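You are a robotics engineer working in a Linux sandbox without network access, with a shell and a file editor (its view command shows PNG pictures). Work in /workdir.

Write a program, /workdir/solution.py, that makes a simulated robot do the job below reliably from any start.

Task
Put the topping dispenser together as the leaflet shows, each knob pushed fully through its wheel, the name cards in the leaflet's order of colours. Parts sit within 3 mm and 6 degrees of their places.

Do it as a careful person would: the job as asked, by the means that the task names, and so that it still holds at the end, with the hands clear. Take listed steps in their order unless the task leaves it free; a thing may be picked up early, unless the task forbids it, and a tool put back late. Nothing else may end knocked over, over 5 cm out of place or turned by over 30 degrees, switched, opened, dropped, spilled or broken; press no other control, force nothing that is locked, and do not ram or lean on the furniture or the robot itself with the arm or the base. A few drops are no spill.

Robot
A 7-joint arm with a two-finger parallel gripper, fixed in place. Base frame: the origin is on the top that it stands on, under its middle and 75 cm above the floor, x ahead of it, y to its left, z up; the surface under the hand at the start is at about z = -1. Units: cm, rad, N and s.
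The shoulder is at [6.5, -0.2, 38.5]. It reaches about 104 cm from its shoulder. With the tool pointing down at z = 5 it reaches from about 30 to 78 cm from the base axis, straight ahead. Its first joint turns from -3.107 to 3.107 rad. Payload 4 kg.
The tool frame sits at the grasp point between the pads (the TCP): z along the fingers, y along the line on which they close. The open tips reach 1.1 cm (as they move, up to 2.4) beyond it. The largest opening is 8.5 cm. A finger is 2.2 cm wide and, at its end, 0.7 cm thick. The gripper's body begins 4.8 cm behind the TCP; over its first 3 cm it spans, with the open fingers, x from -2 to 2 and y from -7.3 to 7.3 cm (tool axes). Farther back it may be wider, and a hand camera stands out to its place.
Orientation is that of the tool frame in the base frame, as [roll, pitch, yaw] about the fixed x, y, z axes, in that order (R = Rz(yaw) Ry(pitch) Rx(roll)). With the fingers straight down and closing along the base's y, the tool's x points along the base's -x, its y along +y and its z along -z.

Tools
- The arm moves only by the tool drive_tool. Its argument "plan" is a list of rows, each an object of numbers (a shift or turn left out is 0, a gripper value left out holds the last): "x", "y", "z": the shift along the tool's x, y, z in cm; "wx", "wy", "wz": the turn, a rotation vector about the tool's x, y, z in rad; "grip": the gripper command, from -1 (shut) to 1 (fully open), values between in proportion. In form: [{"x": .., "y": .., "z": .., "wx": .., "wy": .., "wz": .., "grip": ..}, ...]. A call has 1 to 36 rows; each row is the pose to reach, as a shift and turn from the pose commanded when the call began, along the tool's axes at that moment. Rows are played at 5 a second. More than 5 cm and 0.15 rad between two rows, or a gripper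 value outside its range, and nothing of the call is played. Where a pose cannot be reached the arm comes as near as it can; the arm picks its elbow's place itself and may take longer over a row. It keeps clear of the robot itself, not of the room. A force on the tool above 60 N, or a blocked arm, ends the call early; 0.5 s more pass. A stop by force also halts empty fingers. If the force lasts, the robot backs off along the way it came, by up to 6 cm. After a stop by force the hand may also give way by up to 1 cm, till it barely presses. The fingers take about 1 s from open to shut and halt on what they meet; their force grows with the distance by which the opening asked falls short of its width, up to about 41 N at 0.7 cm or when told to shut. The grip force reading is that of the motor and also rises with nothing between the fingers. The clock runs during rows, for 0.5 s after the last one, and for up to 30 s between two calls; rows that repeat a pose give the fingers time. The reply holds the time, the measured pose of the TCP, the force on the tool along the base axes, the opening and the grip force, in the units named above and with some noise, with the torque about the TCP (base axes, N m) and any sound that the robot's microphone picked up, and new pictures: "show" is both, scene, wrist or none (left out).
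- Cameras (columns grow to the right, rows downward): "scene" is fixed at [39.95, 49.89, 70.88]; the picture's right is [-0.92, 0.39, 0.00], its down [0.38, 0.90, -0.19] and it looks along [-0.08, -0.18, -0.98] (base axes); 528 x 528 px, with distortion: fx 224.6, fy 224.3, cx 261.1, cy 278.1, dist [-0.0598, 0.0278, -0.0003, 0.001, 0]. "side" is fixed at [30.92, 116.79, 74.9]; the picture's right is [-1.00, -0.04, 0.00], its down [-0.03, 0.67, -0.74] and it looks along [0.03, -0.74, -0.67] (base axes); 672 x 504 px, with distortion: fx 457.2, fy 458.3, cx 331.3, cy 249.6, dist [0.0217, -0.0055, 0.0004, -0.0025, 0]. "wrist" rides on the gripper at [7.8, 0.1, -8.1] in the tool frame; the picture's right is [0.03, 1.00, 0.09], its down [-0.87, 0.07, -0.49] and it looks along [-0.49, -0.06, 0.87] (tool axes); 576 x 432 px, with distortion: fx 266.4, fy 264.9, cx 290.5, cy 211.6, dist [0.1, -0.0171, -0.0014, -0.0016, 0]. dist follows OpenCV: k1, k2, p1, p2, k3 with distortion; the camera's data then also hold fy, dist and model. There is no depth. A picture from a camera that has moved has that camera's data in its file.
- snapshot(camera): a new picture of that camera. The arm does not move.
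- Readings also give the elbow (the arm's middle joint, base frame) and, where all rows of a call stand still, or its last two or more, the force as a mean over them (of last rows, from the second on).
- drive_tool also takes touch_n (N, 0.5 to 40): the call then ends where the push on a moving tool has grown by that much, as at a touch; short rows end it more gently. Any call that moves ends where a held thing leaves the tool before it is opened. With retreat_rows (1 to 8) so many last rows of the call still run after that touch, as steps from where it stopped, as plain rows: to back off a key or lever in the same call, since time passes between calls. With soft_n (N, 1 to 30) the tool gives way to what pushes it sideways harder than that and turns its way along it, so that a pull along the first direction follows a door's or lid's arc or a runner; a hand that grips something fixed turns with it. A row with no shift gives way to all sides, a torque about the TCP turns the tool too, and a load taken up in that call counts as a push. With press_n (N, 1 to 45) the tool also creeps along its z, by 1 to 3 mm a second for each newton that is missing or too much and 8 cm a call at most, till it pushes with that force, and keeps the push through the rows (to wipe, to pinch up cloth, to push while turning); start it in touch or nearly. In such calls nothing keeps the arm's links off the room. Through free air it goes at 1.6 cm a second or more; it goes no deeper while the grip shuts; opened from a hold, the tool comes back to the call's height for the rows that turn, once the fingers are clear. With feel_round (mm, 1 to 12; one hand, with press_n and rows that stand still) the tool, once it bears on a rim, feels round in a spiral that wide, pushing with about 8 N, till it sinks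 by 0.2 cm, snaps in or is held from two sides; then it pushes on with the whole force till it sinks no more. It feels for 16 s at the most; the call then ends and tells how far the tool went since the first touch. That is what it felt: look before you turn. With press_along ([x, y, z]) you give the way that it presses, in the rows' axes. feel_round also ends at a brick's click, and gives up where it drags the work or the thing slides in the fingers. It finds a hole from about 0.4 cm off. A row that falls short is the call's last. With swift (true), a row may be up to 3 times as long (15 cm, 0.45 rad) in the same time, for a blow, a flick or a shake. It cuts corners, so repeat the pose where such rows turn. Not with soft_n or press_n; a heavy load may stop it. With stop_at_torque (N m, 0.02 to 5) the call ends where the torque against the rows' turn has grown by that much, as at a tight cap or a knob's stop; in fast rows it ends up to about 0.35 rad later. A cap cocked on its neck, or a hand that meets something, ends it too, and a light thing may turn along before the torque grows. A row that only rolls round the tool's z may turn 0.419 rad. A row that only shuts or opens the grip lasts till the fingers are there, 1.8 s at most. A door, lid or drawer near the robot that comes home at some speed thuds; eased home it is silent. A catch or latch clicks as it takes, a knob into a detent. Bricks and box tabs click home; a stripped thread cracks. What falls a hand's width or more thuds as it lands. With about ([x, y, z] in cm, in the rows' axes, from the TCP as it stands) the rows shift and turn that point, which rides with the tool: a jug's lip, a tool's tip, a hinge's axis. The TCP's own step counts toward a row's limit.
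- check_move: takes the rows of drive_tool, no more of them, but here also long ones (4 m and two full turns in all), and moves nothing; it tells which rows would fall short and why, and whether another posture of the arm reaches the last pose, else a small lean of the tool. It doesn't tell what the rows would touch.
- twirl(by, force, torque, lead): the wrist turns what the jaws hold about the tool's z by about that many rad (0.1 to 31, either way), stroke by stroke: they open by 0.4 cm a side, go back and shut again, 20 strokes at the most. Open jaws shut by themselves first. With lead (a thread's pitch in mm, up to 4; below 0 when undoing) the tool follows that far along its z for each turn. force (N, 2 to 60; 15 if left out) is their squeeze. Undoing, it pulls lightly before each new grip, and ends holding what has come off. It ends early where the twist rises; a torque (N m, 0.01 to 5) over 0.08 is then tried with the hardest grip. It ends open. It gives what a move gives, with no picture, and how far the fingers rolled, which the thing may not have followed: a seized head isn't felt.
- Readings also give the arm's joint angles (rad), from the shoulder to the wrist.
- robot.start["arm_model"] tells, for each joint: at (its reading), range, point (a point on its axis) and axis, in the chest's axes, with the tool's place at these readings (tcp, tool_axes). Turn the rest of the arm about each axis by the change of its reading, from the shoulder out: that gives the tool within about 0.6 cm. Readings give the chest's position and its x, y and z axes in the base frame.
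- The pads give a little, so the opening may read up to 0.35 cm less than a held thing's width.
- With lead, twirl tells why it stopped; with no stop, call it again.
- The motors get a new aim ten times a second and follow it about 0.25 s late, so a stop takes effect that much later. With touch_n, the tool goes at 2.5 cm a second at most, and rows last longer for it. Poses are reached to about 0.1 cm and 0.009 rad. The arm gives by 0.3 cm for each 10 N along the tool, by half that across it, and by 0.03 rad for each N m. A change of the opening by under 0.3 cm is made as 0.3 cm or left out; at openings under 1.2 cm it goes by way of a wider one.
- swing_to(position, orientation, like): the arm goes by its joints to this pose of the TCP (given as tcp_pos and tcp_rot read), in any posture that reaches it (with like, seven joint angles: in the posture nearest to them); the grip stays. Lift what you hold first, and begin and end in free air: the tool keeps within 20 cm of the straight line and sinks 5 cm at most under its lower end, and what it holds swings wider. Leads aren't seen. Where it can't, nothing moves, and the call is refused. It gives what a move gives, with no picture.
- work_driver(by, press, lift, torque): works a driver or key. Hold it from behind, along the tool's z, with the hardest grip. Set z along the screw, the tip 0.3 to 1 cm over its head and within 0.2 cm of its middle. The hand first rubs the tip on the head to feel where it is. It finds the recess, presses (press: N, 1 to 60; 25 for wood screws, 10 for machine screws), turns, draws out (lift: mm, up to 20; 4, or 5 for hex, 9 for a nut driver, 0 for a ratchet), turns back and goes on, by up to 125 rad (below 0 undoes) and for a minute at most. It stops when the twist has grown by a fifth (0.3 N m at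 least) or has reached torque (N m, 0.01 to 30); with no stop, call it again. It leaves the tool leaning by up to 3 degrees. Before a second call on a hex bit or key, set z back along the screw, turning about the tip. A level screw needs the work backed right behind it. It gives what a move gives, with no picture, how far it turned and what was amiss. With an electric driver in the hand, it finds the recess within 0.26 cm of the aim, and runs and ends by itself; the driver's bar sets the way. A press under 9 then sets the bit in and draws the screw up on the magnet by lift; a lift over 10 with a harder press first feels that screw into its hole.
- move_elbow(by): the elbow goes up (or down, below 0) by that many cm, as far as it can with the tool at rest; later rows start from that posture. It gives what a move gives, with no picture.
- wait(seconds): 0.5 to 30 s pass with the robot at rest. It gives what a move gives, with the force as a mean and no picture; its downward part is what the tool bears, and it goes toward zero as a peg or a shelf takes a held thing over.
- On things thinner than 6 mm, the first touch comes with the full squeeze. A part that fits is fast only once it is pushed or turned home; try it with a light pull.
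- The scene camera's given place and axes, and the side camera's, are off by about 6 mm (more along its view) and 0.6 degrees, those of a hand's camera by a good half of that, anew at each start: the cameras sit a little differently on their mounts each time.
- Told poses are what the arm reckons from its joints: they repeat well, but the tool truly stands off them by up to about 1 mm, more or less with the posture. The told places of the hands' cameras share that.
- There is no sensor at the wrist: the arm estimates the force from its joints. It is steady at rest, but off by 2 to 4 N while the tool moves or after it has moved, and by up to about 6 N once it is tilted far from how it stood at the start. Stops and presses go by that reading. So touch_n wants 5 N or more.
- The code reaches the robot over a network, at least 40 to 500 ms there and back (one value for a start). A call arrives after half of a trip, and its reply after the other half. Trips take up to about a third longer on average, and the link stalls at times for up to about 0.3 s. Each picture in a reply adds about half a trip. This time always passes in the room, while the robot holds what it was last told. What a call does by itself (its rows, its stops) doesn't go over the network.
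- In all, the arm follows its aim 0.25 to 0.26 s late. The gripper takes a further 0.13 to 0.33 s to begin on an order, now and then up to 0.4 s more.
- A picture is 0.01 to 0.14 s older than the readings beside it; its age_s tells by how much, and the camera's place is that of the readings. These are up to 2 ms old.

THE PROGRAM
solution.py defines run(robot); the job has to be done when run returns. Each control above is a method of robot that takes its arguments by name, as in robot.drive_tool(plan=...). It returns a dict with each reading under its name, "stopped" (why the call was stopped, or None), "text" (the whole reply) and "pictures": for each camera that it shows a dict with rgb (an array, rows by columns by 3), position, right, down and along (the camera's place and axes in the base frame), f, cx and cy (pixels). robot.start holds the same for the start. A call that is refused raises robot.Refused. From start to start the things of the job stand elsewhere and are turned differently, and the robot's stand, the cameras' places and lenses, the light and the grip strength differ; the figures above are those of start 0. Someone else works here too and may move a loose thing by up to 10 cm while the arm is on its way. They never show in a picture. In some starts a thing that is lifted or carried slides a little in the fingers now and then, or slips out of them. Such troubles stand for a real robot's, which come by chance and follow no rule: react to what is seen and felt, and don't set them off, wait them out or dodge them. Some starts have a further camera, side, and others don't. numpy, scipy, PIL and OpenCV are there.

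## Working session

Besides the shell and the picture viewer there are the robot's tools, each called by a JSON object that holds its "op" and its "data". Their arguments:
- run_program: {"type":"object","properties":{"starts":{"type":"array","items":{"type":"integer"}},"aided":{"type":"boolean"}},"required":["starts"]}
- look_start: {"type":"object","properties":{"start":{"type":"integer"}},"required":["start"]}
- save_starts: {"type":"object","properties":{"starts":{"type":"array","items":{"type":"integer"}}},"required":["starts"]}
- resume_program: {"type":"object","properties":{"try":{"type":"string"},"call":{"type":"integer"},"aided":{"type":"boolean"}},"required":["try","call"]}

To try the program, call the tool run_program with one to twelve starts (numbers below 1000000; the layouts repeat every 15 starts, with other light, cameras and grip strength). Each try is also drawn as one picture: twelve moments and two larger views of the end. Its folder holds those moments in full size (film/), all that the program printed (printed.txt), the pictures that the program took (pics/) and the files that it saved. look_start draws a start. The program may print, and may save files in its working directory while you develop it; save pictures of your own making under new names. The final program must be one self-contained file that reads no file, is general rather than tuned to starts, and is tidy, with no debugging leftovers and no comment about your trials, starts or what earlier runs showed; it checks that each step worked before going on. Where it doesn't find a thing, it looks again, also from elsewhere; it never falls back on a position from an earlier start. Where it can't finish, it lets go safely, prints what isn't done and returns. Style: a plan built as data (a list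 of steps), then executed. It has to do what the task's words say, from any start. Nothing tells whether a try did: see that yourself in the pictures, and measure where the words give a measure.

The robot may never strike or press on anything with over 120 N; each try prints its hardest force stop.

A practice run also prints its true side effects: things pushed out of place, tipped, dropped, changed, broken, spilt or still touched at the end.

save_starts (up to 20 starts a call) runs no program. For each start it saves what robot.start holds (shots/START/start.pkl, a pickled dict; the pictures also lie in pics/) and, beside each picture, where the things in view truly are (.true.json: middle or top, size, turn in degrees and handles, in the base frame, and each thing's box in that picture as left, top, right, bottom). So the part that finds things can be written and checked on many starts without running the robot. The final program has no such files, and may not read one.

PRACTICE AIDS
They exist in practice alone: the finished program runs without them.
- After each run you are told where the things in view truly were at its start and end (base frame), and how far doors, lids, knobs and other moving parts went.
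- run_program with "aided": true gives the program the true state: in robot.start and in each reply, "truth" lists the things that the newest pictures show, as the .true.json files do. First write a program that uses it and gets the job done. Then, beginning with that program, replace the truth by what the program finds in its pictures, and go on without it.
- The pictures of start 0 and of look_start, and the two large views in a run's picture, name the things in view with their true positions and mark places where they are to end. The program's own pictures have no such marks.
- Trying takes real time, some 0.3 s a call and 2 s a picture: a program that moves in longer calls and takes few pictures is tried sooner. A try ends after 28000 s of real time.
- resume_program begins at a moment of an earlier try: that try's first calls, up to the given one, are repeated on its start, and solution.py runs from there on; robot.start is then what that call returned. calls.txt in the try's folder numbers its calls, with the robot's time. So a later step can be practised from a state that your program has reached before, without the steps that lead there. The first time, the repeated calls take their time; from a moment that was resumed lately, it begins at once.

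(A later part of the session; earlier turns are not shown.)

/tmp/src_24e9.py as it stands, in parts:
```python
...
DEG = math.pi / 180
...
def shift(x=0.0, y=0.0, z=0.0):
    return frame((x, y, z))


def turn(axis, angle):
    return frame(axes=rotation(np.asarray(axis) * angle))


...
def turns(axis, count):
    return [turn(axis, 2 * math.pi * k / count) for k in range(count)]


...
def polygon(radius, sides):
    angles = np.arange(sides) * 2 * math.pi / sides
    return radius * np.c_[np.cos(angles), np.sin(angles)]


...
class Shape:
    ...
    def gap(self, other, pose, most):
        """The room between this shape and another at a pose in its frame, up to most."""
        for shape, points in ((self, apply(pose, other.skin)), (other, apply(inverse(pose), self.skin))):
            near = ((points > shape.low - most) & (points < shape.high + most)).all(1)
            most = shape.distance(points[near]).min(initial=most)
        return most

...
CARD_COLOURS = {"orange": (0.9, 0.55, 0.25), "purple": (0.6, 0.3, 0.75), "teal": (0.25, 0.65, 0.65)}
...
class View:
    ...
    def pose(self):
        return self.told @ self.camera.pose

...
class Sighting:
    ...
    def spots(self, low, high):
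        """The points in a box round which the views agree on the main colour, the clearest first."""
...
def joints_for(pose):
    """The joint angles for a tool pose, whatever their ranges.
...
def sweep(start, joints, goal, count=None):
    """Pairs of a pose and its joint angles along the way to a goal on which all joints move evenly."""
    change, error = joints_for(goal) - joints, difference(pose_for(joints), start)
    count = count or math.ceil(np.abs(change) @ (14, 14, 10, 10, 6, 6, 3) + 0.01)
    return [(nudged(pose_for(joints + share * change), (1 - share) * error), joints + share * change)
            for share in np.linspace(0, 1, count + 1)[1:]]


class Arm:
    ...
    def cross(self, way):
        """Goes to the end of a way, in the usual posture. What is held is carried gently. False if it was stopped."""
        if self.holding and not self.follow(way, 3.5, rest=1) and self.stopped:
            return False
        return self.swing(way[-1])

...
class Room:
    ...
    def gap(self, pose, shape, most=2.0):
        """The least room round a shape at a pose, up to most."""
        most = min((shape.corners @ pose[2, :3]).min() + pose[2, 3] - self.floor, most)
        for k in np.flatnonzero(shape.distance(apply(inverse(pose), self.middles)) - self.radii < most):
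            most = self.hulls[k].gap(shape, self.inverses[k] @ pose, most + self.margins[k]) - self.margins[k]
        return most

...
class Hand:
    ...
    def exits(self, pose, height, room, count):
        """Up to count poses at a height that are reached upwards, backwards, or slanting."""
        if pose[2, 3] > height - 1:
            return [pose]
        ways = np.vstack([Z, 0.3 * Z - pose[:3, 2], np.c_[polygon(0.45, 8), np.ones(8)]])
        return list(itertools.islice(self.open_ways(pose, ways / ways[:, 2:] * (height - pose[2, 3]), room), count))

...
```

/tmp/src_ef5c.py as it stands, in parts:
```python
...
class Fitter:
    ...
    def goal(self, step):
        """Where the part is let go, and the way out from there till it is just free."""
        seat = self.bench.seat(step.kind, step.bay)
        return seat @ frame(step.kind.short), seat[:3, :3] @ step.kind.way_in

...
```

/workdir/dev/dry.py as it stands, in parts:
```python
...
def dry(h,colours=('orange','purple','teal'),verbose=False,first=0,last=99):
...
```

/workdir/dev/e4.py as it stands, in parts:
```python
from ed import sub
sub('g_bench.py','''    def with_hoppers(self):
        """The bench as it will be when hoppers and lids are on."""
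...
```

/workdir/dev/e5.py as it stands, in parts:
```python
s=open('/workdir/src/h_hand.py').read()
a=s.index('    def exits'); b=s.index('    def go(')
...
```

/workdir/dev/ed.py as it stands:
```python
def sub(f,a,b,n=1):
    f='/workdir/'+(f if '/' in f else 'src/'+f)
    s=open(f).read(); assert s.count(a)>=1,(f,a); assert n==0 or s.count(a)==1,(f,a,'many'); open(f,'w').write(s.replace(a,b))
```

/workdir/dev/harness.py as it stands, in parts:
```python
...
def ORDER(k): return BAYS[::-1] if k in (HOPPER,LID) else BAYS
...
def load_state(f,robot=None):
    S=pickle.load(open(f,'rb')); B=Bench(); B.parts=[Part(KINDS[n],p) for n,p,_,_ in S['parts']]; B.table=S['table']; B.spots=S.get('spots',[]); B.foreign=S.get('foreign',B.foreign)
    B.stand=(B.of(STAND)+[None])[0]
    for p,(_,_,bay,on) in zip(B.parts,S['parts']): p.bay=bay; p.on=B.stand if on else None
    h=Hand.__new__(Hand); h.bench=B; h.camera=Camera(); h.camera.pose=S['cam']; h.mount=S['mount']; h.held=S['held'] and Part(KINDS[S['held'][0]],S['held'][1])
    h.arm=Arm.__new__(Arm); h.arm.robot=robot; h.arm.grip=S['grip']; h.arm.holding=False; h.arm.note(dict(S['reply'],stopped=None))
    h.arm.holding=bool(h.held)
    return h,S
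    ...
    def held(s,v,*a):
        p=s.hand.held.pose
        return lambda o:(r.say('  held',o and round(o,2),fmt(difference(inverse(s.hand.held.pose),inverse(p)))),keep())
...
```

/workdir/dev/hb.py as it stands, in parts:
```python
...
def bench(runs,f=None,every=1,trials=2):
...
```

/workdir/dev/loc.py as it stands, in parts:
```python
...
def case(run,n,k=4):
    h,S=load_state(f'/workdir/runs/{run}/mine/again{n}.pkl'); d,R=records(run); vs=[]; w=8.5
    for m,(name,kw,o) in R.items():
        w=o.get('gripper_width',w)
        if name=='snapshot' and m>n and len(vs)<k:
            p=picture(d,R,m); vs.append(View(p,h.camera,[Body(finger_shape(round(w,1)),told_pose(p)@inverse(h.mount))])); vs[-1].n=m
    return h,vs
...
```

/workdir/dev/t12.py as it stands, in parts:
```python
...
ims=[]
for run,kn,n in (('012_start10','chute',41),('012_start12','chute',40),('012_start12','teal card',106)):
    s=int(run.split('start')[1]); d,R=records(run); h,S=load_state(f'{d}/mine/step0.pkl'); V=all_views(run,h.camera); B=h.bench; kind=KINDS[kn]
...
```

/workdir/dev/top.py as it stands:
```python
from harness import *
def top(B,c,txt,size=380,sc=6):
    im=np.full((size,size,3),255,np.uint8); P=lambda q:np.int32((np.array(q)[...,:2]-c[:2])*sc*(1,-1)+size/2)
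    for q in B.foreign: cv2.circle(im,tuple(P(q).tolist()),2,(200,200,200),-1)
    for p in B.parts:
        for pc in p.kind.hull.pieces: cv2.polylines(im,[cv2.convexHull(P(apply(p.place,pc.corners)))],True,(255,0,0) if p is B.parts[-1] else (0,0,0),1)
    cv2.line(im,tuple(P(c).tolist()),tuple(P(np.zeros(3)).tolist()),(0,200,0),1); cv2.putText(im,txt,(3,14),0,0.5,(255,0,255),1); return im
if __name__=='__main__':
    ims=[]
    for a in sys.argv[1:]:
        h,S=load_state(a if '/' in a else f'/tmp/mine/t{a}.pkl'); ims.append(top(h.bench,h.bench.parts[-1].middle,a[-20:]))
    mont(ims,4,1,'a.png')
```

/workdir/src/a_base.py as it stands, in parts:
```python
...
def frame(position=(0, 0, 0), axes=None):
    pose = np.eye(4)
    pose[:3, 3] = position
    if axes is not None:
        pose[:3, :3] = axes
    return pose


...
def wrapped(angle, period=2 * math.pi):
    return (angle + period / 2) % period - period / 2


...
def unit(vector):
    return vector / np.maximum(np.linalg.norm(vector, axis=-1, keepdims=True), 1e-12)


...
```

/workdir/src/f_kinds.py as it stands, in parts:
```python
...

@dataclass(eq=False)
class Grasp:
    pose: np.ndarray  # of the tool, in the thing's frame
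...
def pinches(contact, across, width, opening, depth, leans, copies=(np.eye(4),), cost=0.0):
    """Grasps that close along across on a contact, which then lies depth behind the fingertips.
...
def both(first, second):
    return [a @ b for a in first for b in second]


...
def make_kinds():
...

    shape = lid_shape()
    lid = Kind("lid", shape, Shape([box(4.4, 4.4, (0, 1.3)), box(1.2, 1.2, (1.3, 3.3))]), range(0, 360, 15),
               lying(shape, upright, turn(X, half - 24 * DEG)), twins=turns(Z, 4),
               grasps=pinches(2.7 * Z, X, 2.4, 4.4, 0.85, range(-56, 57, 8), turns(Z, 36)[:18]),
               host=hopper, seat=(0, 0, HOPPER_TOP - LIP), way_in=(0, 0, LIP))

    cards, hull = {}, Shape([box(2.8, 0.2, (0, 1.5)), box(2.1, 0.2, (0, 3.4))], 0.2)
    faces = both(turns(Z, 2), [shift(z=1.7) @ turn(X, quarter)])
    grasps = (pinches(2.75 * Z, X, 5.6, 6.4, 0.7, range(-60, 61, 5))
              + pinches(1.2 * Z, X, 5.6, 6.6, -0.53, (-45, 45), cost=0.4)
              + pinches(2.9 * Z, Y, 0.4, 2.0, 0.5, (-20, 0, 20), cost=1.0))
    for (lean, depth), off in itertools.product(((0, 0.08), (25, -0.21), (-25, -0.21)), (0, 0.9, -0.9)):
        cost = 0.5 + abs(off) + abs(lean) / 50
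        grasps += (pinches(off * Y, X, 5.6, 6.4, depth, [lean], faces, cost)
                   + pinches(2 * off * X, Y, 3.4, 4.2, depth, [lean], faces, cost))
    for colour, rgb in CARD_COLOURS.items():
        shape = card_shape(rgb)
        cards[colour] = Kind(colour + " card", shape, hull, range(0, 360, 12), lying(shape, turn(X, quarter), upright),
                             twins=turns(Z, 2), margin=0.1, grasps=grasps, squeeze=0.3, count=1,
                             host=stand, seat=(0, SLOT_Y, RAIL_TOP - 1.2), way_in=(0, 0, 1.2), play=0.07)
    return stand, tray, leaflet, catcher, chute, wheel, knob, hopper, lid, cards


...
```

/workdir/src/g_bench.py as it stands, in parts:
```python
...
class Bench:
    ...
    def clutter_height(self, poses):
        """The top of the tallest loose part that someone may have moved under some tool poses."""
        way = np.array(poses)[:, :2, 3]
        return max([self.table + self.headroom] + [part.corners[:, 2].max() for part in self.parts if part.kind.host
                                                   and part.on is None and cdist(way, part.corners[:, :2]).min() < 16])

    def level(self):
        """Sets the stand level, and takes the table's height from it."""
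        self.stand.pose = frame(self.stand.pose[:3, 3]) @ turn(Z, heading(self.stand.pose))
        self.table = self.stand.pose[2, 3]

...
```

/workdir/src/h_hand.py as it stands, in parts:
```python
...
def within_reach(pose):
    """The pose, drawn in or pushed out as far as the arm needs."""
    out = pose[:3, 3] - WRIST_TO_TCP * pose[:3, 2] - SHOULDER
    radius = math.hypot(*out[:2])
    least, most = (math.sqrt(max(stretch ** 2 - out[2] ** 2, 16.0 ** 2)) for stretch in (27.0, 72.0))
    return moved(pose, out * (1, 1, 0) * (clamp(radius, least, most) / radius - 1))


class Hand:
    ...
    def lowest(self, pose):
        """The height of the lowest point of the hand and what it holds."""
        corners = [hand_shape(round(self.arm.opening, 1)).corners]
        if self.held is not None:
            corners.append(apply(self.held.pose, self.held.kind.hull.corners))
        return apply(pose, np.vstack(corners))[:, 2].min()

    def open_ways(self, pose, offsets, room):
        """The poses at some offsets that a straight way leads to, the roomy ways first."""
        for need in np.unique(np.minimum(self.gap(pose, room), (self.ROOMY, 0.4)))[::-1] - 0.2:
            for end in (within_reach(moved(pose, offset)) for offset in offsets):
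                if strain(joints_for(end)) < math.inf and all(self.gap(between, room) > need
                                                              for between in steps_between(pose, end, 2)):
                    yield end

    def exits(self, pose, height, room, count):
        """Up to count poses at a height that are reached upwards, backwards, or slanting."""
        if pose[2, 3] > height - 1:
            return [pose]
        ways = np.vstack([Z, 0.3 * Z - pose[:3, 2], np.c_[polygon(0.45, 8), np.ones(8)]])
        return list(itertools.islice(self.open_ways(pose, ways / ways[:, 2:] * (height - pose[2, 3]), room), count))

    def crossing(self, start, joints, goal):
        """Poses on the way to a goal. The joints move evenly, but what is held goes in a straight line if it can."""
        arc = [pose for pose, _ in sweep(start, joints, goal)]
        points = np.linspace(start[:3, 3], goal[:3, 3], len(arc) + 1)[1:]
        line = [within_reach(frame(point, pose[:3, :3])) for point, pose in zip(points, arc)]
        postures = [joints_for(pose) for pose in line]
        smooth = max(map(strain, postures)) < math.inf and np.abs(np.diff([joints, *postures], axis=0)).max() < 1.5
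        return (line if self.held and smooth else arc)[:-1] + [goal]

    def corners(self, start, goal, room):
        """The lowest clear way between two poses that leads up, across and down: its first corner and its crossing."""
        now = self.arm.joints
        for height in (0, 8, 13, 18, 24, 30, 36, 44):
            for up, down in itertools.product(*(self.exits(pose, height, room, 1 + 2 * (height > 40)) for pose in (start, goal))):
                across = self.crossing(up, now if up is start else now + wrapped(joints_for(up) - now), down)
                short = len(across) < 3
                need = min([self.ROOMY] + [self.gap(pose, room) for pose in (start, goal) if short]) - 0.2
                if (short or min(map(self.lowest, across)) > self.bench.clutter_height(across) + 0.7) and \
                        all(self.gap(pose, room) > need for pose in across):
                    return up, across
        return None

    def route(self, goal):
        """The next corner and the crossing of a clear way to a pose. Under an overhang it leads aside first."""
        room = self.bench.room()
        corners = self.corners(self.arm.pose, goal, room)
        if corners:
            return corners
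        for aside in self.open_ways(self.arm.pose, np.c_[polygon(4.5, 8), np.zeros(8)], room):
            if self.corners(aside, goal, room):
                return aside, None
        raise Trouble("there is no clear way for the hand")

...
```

```bash
cd /workdir/dev; python - <<'E'
from ed import *
s=open('/workdir/src/f_kinds.py').read()
a=s.index('    faces = both(turns(Z, 2), [shift(z=1.7)'); b=s.index('    for colour, rgb in CARD_COLOURS.items():')
s=s[:a]+s[b:]
s=s.replace('grasps=grasps, squeeze=0.3','grasps=card_grasps(), squeeze=0.3')
s=s.replace('''@dataclass(eq=False)
class Kind:''','''def card_grasps():
    """A card is taken by its edges, upright or off the table, or where these can't be reached, by its faces."""
    def depth(lean):
        """With it the fingers just clear the table that the card lies on."""
        sine, cosine = abs(math.sin(lean * DEG)), math.cos(lean * DEG)
        return (0.08 - max(0.65 * sine, 1.1 * sine - 0.45 * cosine)) / cosine

    faces = both(turns(Z, 2), [shift(z=1.7) @ turn(X, math.pi / 2)])
    grasps = pinches(2.75 * Z, X, 5.6, 6.4, 0.7, range(-60, 61, 5))
    for lean, height in ((35, 1.05), (45, 1.55), (55, 1.9)):
        grasps += pinches(height * Z, X, 5.6, 6.4, depth(90 - lean), (-lean, lean), cost=0.4)
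    for lean, off in itertools.product((0, 25, -25), (0, 0.9, -0.9)):
        for contact, across, width in ((off * Y, X, 5.6), (2 * off * X, Y, 3.4)):
            grasps += pinches(contact, across, width, width + 0.8, depth(lean), [lean], faces, cost=0.5 + abs(off))
    return grasps + pinches(2.9 * Z, Y, 0.4, 2.0, 0.5, (-20, 0, 20), cost=1.0)


@dataclass(eq=False)
class Kind:''')
open('/workdir/src/f_kinds.py','w').write(s)
E
python - <<'E'
from dry import *
import time
for run,n,name in [('041_start0',1003,'orange card'),('041_start0',1061,'purple card'),('041_start0',1143,'teal card'),('041_start7',1386,'orange card'),('041_start8',917,'purple card'),('041_start8',985,'teal card'),('041_start7',1420,'purple card')]:
    h,S=load_state(f'/workdir/runs/{run}/mine/again{n}.pkl'); h.held=None; h.arm.holding=False; k=18+['orange card','purple card','teal card'].index(name); t=time.time()
    print(run,n,*dry(h,first=k,last=k+1,verbose=True),round(time.time()-t),flush=True)
E
(timeout 280 python dryt.py 1 200 "orange card" > /tmp/o1 2>&1 &  timeout 280 python dryt.py 2 200 hopper > /tmp/o2 2>&1; wait); cat /tmp/o1 /tmp/o2
```

```text
041_start0 1003 oran3.9 lay-orange card oran8.2 0
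041_start0 1061 purp3.5 lay-purple card purp8.2 0
041_start0 1143 teal4.0 lay-teal card teal8.2 1
041_start7 1386 oran10.7 0
041_start8 917 purp2.2 lay-purple card purp8.3 0
041_start8 985 teal2.9 lay-teal card teal9.6 0
041_start7 1420 purp1.2 lay-purple card purp0.5 1
1_12 038_start38 18 0 [0. 0. 2.] lay-orange card FAIL orange card (left) there is no clear way for the hand [] 3
1_17 040_start1 18 1 [34. 43.  1.] FAIL orange card (left) no grasp brings it there [[34.0, 43.0]] 2
1_29 039_start48 18 0 [19. 22.  0.] FAIL orange card (left) no grasp brings it there [[19.0, 22.0]] 1
1_43 039_start41 18 0 [-0.  0.  2.] lay-orange card FAIL orange card (left) there is no clear way for the hand [] 3
1_46 041_start7 18 0 [22. 19. -1.] FAIL orange card (left) no grasp brings it there [[22.0, 19.0]] 1
1_51 040_start0 18 0 [0. 0. 2.] FAIL orange card (left) there is no clear way for the hand [] 2
1_74 039_start38 18 0 [29. 39.  0.] FAIL orange card (left) no grasp brings it there [[29.0, 39.0]] 2
1_86 040_start0 18 0 [0. 0. 2.] FAIL orange card (left) there is no clear way for the hand [] 2
1_89 039_start46 18 1 [20. 18.  1.] FAIL orange card (left) no grasp brings it there [[20.0, 18.0]] 1
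1_95 038_start38 18 0 [0. 0. 2.] lay-orange card FAIL orange card (left) there is no clear way for the hand [] 3
1_104 039_start38 18 0 [0. 0. 2.] FAIL orange card (left) there is no clear way for the hand [] 2
1_105 039_start38 18 0 [0. 0. 2.] lay-orange card FAIL orange card (left) there is no clear way for the hand [] 4
1_115 041_start0 18 1 [21. 11.  1.] FAIL orange card (left) no grasp brings it there [[21.0, 11.0]] 1
1_117 041_start0 18 1 [19. 29.  1.] FAIL orange card (left) no grasp brings it there [[19.0, 29.0]] 2
1_120 040_start7 18 0 [23. 23. -1.] FAIL orange card (left) no grasp brings it there [[23.0, 23.0]] 1
1_127 041_start6 18 1 [28.  7.  2.] FAIL orange card (left) no grasp brings it there [[28.0, 7.0]] 2
1_138 041_start8 18 0 [0. 0. 2.] FAIL orange card (left) there is no clear way for the hand [] 2
1_143 041_start6 18 0 [0. 0. 2.] lay-orange card FAIL orange card (left) there is no clear way for the hand [] 2
1_158 041_start7 18 0 [0. 0. 2.] FAIL orange card (left) there is no clear way for the hand [] 1
1_177 041_start8 18 0 [0. 0. 2.] lay-orange card FAIL orange card (left) there is no clear way for the hand [] 4
1_184 040_start0 18 0 [0. 0. 2.] FAIL orange card (left) there is no clear way for the hand [] 2
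1_185 040_start1 18 1 [32. 41.  1.] FAIL orange card (left) no grasp brings it there [[32.0, 41.0]] 3
1_186 040_start7 18 0 [0. 0. 2.] FAIL orange card (left) there is no clear way for the hand [] 2
1_187 039_start38 18 0 [0. 0. 2.] FAIL orange card (left) there is no clear way for the hand [] 1
1_190 041_start6 18 0 [0. 0. 2.] lay-orange card FAIL orange card (left) there is no clear way for the hand [] 2
1_193 041_start4 18 0 [30. 46. -0.] FAIL orange card (left) no grasp brings it there [[30.0, 46.0]] 1
1_203 041_start7 18 1 [22. 12.  1.] FAIL orange card (left) no grasp brings it there [[22.0, 12.0]] 1
1_206 039_start38 18 0 [0. 0. 2.] lay-orange card FAIL orange card (left) there is no clear way for the hand [] 3
1_210 040_start4 18 0 [34. 17. -0.] FAIL orange card (left) no grasp brings it there [[34.0, 17.0]] 1
1_222 041_start6 18 0 [0. 0. 2.] FAIL orange card (left) there is no clear way for the hand [] 2
1_229 040_start6 18 1 [80. 40.  2.] FAIL orange card (left) no grasp brings it there [[80.0, 40.0]] 0
1_230 040_start7 18 1 [23. 13.  1.] FAIL orange card (left) no grasp brings it there [[23.0, 13.0]] 1
1_236 040_start0 18 0 [20. 26. -1.] FAIL orange card (left) no grasp brings it there [[20.0, 26.0]] 1
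1_237 041_start1 18 0 [41. 37. -0.] FAIL orange card (left) no grasp brings it there [[41.0, 37.0]] 1
1_241 040_start6 18 0 [0. 0. 2.] lay-orange card FAIL orange card (left) there is no clear way for the hand [] 2
1_248 041_start7 18 0 [0. 0. 2.] FAIL orange card (left) there is no clear way for the hand [] 0
1_308 041_start2 18 1 [26. -2.  2.] FAIL orange card (left) no grasp brings it there [[26.0, -2.0]] 1
1_310 039_start38 18 0 [0. 0. 2.] FAIL orange card (left) there is no clear way for the hand [] 3
1_313 041_start3 18 0 [0. 0. 2.] FAIL orange card (left) there is no clear way for the hand [] 3
1_317 039_start41 18 0 [-0.  0.  2.] lay-orange card FAIL orange card (left) there is no clear way for the hand [] 3
1_321 041_start6 18 0 [0. 0. 2.] lay-orange card FAIL orange card (left) there is no clear way for the hand [] 2
Counter({0: 168, 1: 114, 'bad': 41})
2_123 040_start6 12 1 [23.  2.  4.] FAIL hopper (left) no grasp brings it there [[23.0, 2.0]] 2
2_138 038_start41 12 2 [ 18. -12.   5.] FAIL hopper (left) no grasp brings it there [[18.0, -12.0]] 2
2_179 041_start7 14 1 [18.  5.  3.] FAIL hopper (left) no grasp brings it there [[18.0, 5.0]] 2
Counter({1: 139, 0: 56, 2: 5, 'bad': 3})
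```

```bash
cd /workdir/dev; python - <<'E'
from dry import *
for c in ('1_51','1_86','1_138','1_158'):
    h,S=load_state(f'/tmp/mine/t{c}.pkl'); h.bench.far_bays_first=ORDER; k=S['k']
    route=h.route
    def r2(goal):
        try: return route(goal)
        except Trouble:
            room=h.bench.room(); s=h.arm.pose; print(c,s[:3,3].round(),s[:3,2].round(2),joints_for(s).round(1),'->',goal[:3,3].round(),goal[:3,2].round(2),joints_for(goal).round(1))
            print([(H,len(h.exits(s,H,room,3)),len(h.exits(goal,H,room,3))) for H in (8,13,18,24,30,36,44)], h.gap(s,room),h.gap(goal,room))
            raise
    h.route=r2; print(dry(h,first=k,last=k+1,verbose=True))
E
```

```text
1_51 [13. 49.  3.] [ 0.21 -0.53 -0.82] [ 1.6  1.3  0.   0.9  0.2  1.5 -2.8] -> [37. 19. 13.] [-0.8  -0.16 -0.57] [ 0.4  1.2 -0.   1.2 -0.2  1.7 -0.1]
[(8, 3, 1), (13, 3, 1), (18, 3, 3), (24, 3, 3), (30, 3, 0), (36, 1, 0), (44, 1, 0)] 2.0 0.38999987
['oran10.5', 'FAIL orange card (left) there is no clear way for the hand []']
1_86 [13. 69.  3.] [ 0.57  0.09 -0.82] [ 1.7  1.4  0.   0.8  0.7  1.1 -2. ] -> [37. 19. 13.] [-0.8  -0.16 -0.57] [ 0.4  1.2 -0.   1.2 -0.2  1.7 -0.1]
[(8, 3, 1), (13, 3, 1), (18, 3, 3), (24, 3, 3), (30, 3, 0), (36, 3, 0), (44, 3, 0)] 0.8568833 0.38999987
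['oran9.4', 'FAIL orange card (left) there is no clear way for the hand []']
1_138 [27. 65.  4.] [ 0.19  0.54 -0.82] [ 1.3  1.1  0.   1.6 -0.  -0.2 -0.1] -> [36. 19. 14.] [-0.75 -0.33 -0.57] [ 0.5  1.2  0.   1.2 -0.1  1.7 -0.1]
[(8, 3, 1), (13, 3, 1), (18, 3, 3), (24, 3, 3), (30, 3, 0), (36, 3, 0), (44, 3, 0)] 0.91201425 0.38999987
['oran9.8', 'FAIL orange card (left) there is no clear way for the hand []']
1_158 [25. 39.  4.] [-0.46 -0.34 -0.82] [ 1.   1.2  0.   1.2 -0.2  1.3  2.9] -> [38.  4. 13.] [-0.81  0.13 -0.57] [ 0.   1.1  0.   1.4 -0.1  1.6 -0.1]
[(8, 3, 1), (13, 3, 1), (18, 3, 3), (24, 3, 3), (30, 3, 3), (36, 3, 0), (44, 2, 0)] 0.64122796 0.38999987
['oran10.7', 'FAIL orange card (left) there is no clear way for the hand []']
```

```bash
cd /workdir/dev; cat slips.py; python slips.py 2>&1 | cut -c1-200 | tail -45; cat ln.sh
```

```text
import glob,re
for f in sorted(glob.glob('/workdir/runs/*/log.txt')):
    L=open(f).read().split('\n'); take=None; drop=False; n=0; sl=[]
    for i,l in enumerate(L):
        if re.search(r'take (.*?) tilt',l): take=l; drop=False; n+=1; j=i
        if 'DROP' in l: drop=True
        if 'TROUBLE' in l and 'slipped' in l and not drop and take:
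            mv=[x for x in L[j:i] if ('drive_tool' in x or 'swing_to' in x) and ' F ' in x]; k=[q for q,x in enumerate(mv) if "touch_n': 9" in x][0]
            sl.append((n,re.search(r'take (.*?) \[',take).group(1),[re.search(r' (\d+)s\]',x).group(1)+'s '+re.search(r'(\[[^\[]*\]) F',x).group(1) for x in [mv[k+1]]+mv[k+2:][-2:]]))
    for s in sl: print(f.split('/')[3],n,re.sub(' +',' ',str(s)).replace("'",''))
031_start32 23 (14, wheel, [1385s [51.29 -7.19 5.6 ], 1471s [51.28 -7.08 13. ], 1472s [51.2 -7.04 8.53]])
031_start32 23 (15, wheel, [1522s [ 57.89 -11.56 5.57], 1525s [ 57.9 -11.59 12.96], 1527s [54.77 5.1 17.33]])
032_start44 20 (8, knob, [608s [36.09 59.06 5.1 ], 659s [28.7 22.13 14.83], 663s [27.81 22.75 14.51]])
038_start38 27 (3, crumb catcher, [360s [41.34 32.9 3.18], 361s [41.36 32.9 5.73], 363s [43.7 35.22 13.04]])
038_start38 27 (14, knob, [1213s [42.03 56.66 5.28], 1266s [27.38 38.16 15.5 ], 1268s [27.22 37.11 14.9 ]])
038_start38 27 (15, knob, [1357s [29.58 39.17 12.07], 1409s [27.22 38.36 15.07], 1411s [26.38 38.82 14.66]])
038_start41 21 (11, knob, [870s [ 53.21 -18.23 4.5 ], 922s [53.86 1.63 12.98], 924s [53.92 1.65 8.86]])
038_start41 21 (12, knob, [935s [ 58.29 -14.36 4.5 ], 982s [53.95 1.74 18.01], 987s [54.04 1.61 10.42]])
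039_start38 25 (9, knob, [708s [42.23 56.49 5.25], 714s [36.62 31.08 15.28], 719s [42.47 55.42 13.3 ]])
039_start38 25 (13, knob, [1004s [42.43 62.56 5.09], 1006s [42.49 62.55 7.54]])
039_start45 19 (8, wheel, [527s [36.46 77.19 3.02], 529s [36.46 77.16 5.52], 531s [36.47 77.15 7.99]])
039_start45 19 (9, wheel, [565s [28.96 82.83 2.08], 571s [28.77 82.43 24.1 ], 575s [50.57 11.92 17.79]])
039_start45 19 (11, knob, [1042s [31.08 58.26 4.39], 1044s [31.06 58.26 6.88], 1046s [31.05 58.21 13.01]])
039_start46 23 (19, teal card, [1561s [36.55 61. 4.03], 1566s [36.57 61.08 23.98], 1569s [42.36 50.23 22.17]])
039_start47 20 (9, knob, [633s [67.25 20.43 5.37], 704s [40.87 9.15 15.08], 710s [39.7 8.54 15. ]])
040_start5 29 (2, crumb catcher, [301s [ 49.93 -20.63 2.16], 302s [ 50. -20.6 4.7]])
040_start6 5 (5, chute, [336s [58.62 44.06 5.09], 337s [58.61 44.11 7.59], 339s [58.59 44.13 18.04]])
041_start6 25 (17, lid, [1504s [ 27.33 -23.37 3.97], 1506s [ 27.39 -23.39 6.5 ], 1507s [ 27.34 -23.34 19.83]])
#!/bin/bash
# ln.sh run from to  (call numbers)
awk -v a="$2" -v b="$3" '{n=substr($1,2)+0} n>=a && n<=b' /workdir/runs/$1/log.txt | if [ -z "$ALL" ]; then grep -v "swing_to.*[0-9] *$" | awk '!/drive_tool/ || /touch_n|press_n|soft_n|stopped|left/'; else cat; fi | sed "s/{'position.*} //; s/the force on the tool changed by as much.*/TOUCH/; s/drive_tool//; s/{'touch_n': \([0-9]*\)}/t\1/; s/-0\.00/0/g; s/0\.00/0/g; s/-0\.0 /0 /g; s/ 0\.0 / 0 /g; s/ [0-9]*s\]//; s/  */ /g" | cut -c1-${W:-150}
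```

```bash
cd /workdir/runs; for d in 02[5-9]* 03* 040* 041*; do f=$d/printed.txt; [ -f $f ] && grep -H "where it was" $f | head -3; done | cut -c1-130; ls -d 0[23]* | tr '\n' ' '
```

```text
031_start32/printed.txt:[83] chute (left): it isn't where it was
031_start34/printed.txt:[212] wheel (right): it isn't where it was
031_start34/printed.txt:[226] wheel (right): it isn't where it was
031_start34/printed.txt:Not done: wheel (right): it isn't where it was.
032_start44/printed.txt:[125] chute (right): it isn't where it was
032_start44/printed.txt:[315] knob (middle): it isn't where it was
032_start44/printed.txt:[326] knob (middle): it isn't where it was
038_start38/printed.txt:[752] knob (right): it isn't where it was
038_start38/printed.txt:[764] knob (right): it isn't where it was
038_start41/printed.txt:[293] knob (left): it isn't where it was
038_start41/printed.txt:[390] knob (left): it isn't where it was
038_start41/printed.txt:[707] teal card (right): it isn't where it was
039_start38/printed.txt:[321] knob (middle): it isn't where it was
039_start46/printed.txt:[68] crumb catcher (middle): the stand isn't where it was
039_start46/printed.txt:[718] teal card (right): it isn't where it was
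039_start46/printed.txt:[743] teal card (right): it isn't where it was
040_start5/printed.txt:[771] orange card (left): it isn't where it was
041_start1/printed.txt:[942] purple card (middle): it isn't where it was
041_start1/printed.txt:[997] teal card (right): it isn't where it was
041_start1/printed.txt:[1089] teal card (right): it isn't where it was
041_start4/printed.txt:[278] chute (left): it isn't where it was
041_start4/printed.txt:[879] hopper (left): it isn't where it was
041_start7/printed.txt:[84] chute (left): it isn't where it was
041_start7/printed.txt:[960] lid (right): it isn't where it was
041_start7/printed.txt:[978] lid (right): it isn't where it was
041_start8/printed.txt:[671] hopper (middle): it isn't where it was
020_start7 021_start7 022_start7 023_start7 024_start7 025_start7 026_start7 027_start7 028_start7 029_start7 030_start0 030_start1 031_start32 031_start33 031_start34 031_start35 031_start36 031_start37 032_start39 032_start44 033_start44 034_start44 035_start44 036_start44 037_start44 038_start38 038_start40 038_start41 038_start42 039_start38 039_start41 039_start42 039_start43 039_start45 039_start46 039_start47 039_start48 
```

```bash
cd /workdir/dev; python - <<'E'
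from ed import *
s=open('/workdir/src/h_hand.py').read()
a=s.index('    def exits(self'); b=s.index('    def route(self')
s=s[:a]+'''    def exits(self, pose, height, room, count):
        """Up to count poses at a height that are reached upwards, backwards, or slanting.

        What has just been picked up goes away from the table's edge as it rises.
        """
        rise = height - pose[2, 3]
        if rise < 1:
            return [pose]
        ways = np.vstack([Z, 0.3 * Z - pose[:3, 2], np.c_[polygon(0.45, 8), np.ones(8)]])
        if self.held and pose is self.arm.pose and self.lowest(pose) < self.bench.table + 4:
            ways = np.vstack([Z + self.bench.inland(pose[:3, 3]) / max(rise, 10), ways])
        return list(itertools.islice(self.open_ways(pose, ways / ways[:, 2:] * rise, room), count))

    def crossing(self, start, joints, goal, bow):
        """Poses on the way to a goal. The joints move evenly, but what is held goes in a line or a bow if it can."""
        arc = [pose for pose, _ in sweep(start, joints, goal)]
        span, shares = goal[:3, 3] - start[:3, 3], np.linspace(0, 1, len(arc) + 1)[1:, None]
        points = start[:3, 3] + shares * span + 2 * bow * np.sqrt(shares * (1 - shares)) * unit(np.cross(Z, span))
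        line = [within_reach(frame(point, pose[:3, :3])) for point, pose in zip(points, arc)]
        postures = [joints_for(pose) for pose in line]
        smooth = max(map(strain, postures)) < math.inf and np.abs(np.diff([joints, *postures], axis=0)).max() < 1.5
        return (line if self.held and smooth and (not bow or self.bench.under(points)) else arc)[:-1] + [goal]

    def corners(self, start, goal, room):
        """The lowest clear way up, across and down between two poses: its first corner and its crossing."""
        now = self.arm.joints
        ways = itertools.product((0, 8, 13, 18, 24, 30, 36, 44), (0, 5, -5, 10, -10) if self.held else (0,))
        exits = functools.cache(lambda z: [self.exits(pose, z, room, 1 + 2 * (z > 40)) for pose in (start, goal)])
        for height, bow in sorted(ways, key=lambda way: max(way[0], goal[2, 3] * bool(way[1])) + 1.1 * abs(way[1])):
            for up, down in itertools.product(*exits(height)):
                across = self.crossing(up, now if up is start else now + wrapped(joints_for(up) - now), down, bow)
                short = len(across) < 3
                need = min([self.ROOMY] + [self.gap(pose, room) for pose in (start, goal) if short]) - 0.2
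                if (short or min(map(self.lowest, across)) > self.bench.clutter_height(across) + 0.7) and \\
                        all(self.gap(pose, room) > need for pose in across):
                    return up, across
        return None

'''+s[b:]
s=s.replace("span, shares = goal","chord, shares = goal").replace("shares * span + 2 * bow * np.sqrt(shares * (1 - shares)) * unit(np.cross(Z, span))","shares * chord + 2 * bow * np.sqrt(shares * (1 - shares)) * unit(np.cross(Z, chord))")
open('/workdir/src/h_hand.py','w').write(s)
sub('g_bench.py','''    def level(self):''','''    def under(self, points):
        """Whether the table lies under all of some points."""
        return cdist(points[:, :2], self.spots[:, :2]).min(1).max() < 2

    def inland(self, point):
        """A level shift that leads from a point away from the table's edge; the nearer that is, the longer."""
        offsets = (self.spots - point) * (1, 1, 0)
        near = offsets[np.linalg.norm(offsets, axis=1) < 22]
        return 2 * near.sum(0) / (len(near) + 1)

    def level(self):''')
E
grep -n "def unit" -A4 ../src/a_base.py; python --version
cat > routes.py <<'E'
from dry import *
from top import top
for run in sys.argv[1:]:
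    h,S=load_state(f'/workdir/runs/{run}/mine/step0.pkl'); route=h.route; L=[]; t=time.time()
    def r2(goal):
        up,ac=route(goal)
        if h.held and ac:
            P=np.array(ac)[:,:3,3]; n=unit(np.cross(Z,P[-1]-up[:3,3])); L.append(f'{h.held.kind.name[:2]} {math.dist(up[:2,3],h.arm.pose[:2,3]):.0f}/{up[2,3]:.0f}/{P[-1,2]:.0f}/{np.abs((P-up[:3,3])@n).max():.0f}')
        return up,ac
    h.route=r2; o=dry(h); print(run,o,*L,round(time.time()-t),flush=True)
E
python routes.py 041_start0 041_start2 041_start3 039_start46 039_start45
```

```text
98:def unit(vector):
99-    return vector / np.maximum(np.linalg.norm(vector, axis=-1, keepdims=True), 1e-12)
100-
101-
102-def orthonormal(axes):
Python 3.13.15
041_start0 ['lay-lid', 'lay-wheel'] li 0/18/18/0 cr 0/4/5/0 ch 10/18/18/0 ch 13/18/18/0 ch 5/13/16/0 wh 12/24/24/0 wh 12/18/21/0 wh 6/8/8/0 wh 11/18/21/0 kn 4/18/18/0 kn 4/18/18/0 kn 1/8/14/0 ho 13/30/30/0 ho 20/30/30/0 ho 15/24/26/0 li 1/30/30/0 li 11/36/36/0 or 1/24/24/5 pu 2/24/24/5 te 2/24/24/0 9
041_start2 [] cr 0/5/6/0 ch 7/13/17/0 ch 7/18/18/0 ch 12/18/18/0 wh 11/24/24/0 wh 6/24/24/0 wh 7/13/22/0 kn 2/13/15/0 kn 2/13/15/0 kn 2/13/15/0 ho 7/30/30/0 ho 17/30/30/0 ho 13/24/27/0 li 2/30/32/0 li 12/30/32/0 li 5/30/32/0 or 2/30/30/5 pu 2/30/30/0 te 1/30/30/0 8
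041_start3 [] cr 4/8/8/0 ch 6/18/18/0 ch 11/18/18/0 ch 6/13/17/0 wh 12/24/24/0 wh 9/18/22/0 wh 7/13/22/0 kn 1/13/15/0 kn 2/13/15/0 kn 1/13/15/0 ho 7/30/30/0 ho 19/30/30/0 ho 9/24/27/0 li 0/36/36/0 li 8/30/32/0 li 4/30/31/0 or 2/30/30/5 pu 3/30/30/5 te 2/30/30/5 8
039_start46 [] cr 0/5/5/0 ch 7/13/17/0 ch 0/18/18/0 ch 2/13/17/0 wh 4/18/22/0 wh 12/18/22/0 wh 7/13/22/0 kn 2/13/15/0 kn 2/13/15/5 kn 3/13/15/0 ho 0/24/27/0 ho 9/30/30/0 ho 12/24/27/0 li 11/30/31/0 li 2/30/31/0 li 5/30/31/0 or 0/30/30/0 pu 0/30/30/0 te 0/30/30/0 8
039_start45 ['lay-lid'] li 0/18/18/0 cr 0/5/5/0 ch 10/18/18/0 ch 13/18/18/0 ch 2/13/16/0 wh 12/24/24/0 wh 12/18/21/0 wh 3/8/21/0 kn 3/13/14/5 kn 4/18/18/0 kn 1/8/14/0 ho 13/30/30/0 ho 21/30/30/0 ho 15/24/27/0 li 1/30/31/0 li 9/36/36/0 or 1/30/30/0 pu 2/30/30/0 te 2/30/30/0 10
```

```bash
cd /workdir/dev; python - <<'E'
from ed import *
sub('h_hand.py','''        return list(itertools.islice(self.open_ways(pose, ways / ways[:, 2:] * rise, room), count))
''','''        ends = self.open_ways(pose, ways / ways[:, 2:] * rise, room)
        return list(itertools.islice((end for end in ends if self.gap(end, room) > self.ROOMY - 0.2), count))
''')
sub('h_hand.py','Up to count poses at','Up to count roomy poses at')
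sub('g_bench.py','return 2 * near.sum(0)','return 1.4 * near.sum(0)')
E
python routes.py 041_start0 041_start2 041_start3 039_start46 039_start45;  timeout 200 python dryt.py 1 120 "orange card" | grep -v "no grasp"
```

```text
041_start0 ['lay-lid', 'lay-wheel'] li 7/18/18/0 cr 0/4/5/0 ch 7/18/18/0 ch 9/18/18/0 ch 3/13/16/0 wh 8/18/21/0 wh 9/18/21/0 wh 4/8/8/0 wh 7/18/21/0 kn 3/18/18/0 kn 3/18/18/0 kn 1/8/14/0 ho 9/30/30/0 ho 14/24/26/0 ho 10/24/26/0 li 1/30/30/0 li 8/36/36/0 or 1/18/18/5 pu 1/18/18/10 te 1/18/18/5 9
041_start2 [] cr 0/5/6/0 ch 5/13/17/0 ch 5/18/18/0 ch 4/13/17/0 wh 7/24/24/0 wh 4/24/24/0 wh 5/13/22/0 kn 1/13/15/0 kn 1/13/15/0 kn 2/13/15/0 ho 5/30/30/0 ho 12/30/30/0 ho 9/24/27/0 li 1/30/32/0 li 9/30/32/0 li 4/30/32/0 or 1/18/18/10 pu 1/18/18/5 te 1/18/18/5 7
041_start3 [] cr 3/8/8/0 ch 4/18/18/0 ch 8/18/18/0 ch 4/13/17/0 wh 9/18/22/0 wh 6/18/22/0 wh 5/13/22/0 kn 1/13/15/0 kn 1/13/15/0 kn 1/13/15/0 ho 5/30/30/0 ho 14/30/30/0 ho 6/24/27/0 li 0/36/36/0 li 6/30/32/0 li 3/30/31/0 or 1/18/18/5 pu 2/18/18/5 te 2/18/18/5 7
039_start46 [] cr 0/5/5/0 ch 5/13/17/0 ch 0/18/18/0 ch 1/13/17/0 wh 3/18/22/0 wh 8/18/22/0 wh 5/13/22/0 kn 2/13/15/0 kn 2/18/18/0 kn 2/13/15/0 ho 0/24/27/0 ho 6/30/30/0 ho 9/24/27/0 li 8/30/31/0 li 1/30/31/0 li 4/30/31/0 or 0/18/18/5 pu 0/18/18/5 te 0/18/18/5 7
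039_start45 ['lay-lid'] li 7/18/18/0 cr 0/5/5/0 ch 7/18/18/0 ch 9/18/18/0 ch 2/13/16/0 wh 8/18/21/0 wh 9/18/21/0 wh 2/8/21/0 kn 2/13/14/5 kn 3/18/18/0 kn 1/8/14/0 ho 9/30/30/0 ho 14/30/30/0 ho 11/24/27/0 li 1/30/31/0 li 6/36/36/0 or 1/18/18/5 pu 1/18/18/10 te 1/18/18/5 9
1_51 040_start0 18 0 [0. 0. 2.] FAIL orange card (left) there is no clear way for the hand [] 5
1_158 041_start7 18 0 [0. 0. 2.] FAIL orange card (left) there is no clear way for the hand [] 2
1_184 040_start0 18 0 [0. 0. 2.] FAIL orange card (left) there is no clear way for the hand [] 4
Counter({0: 120, 1: 87, 'bad': 16})
```

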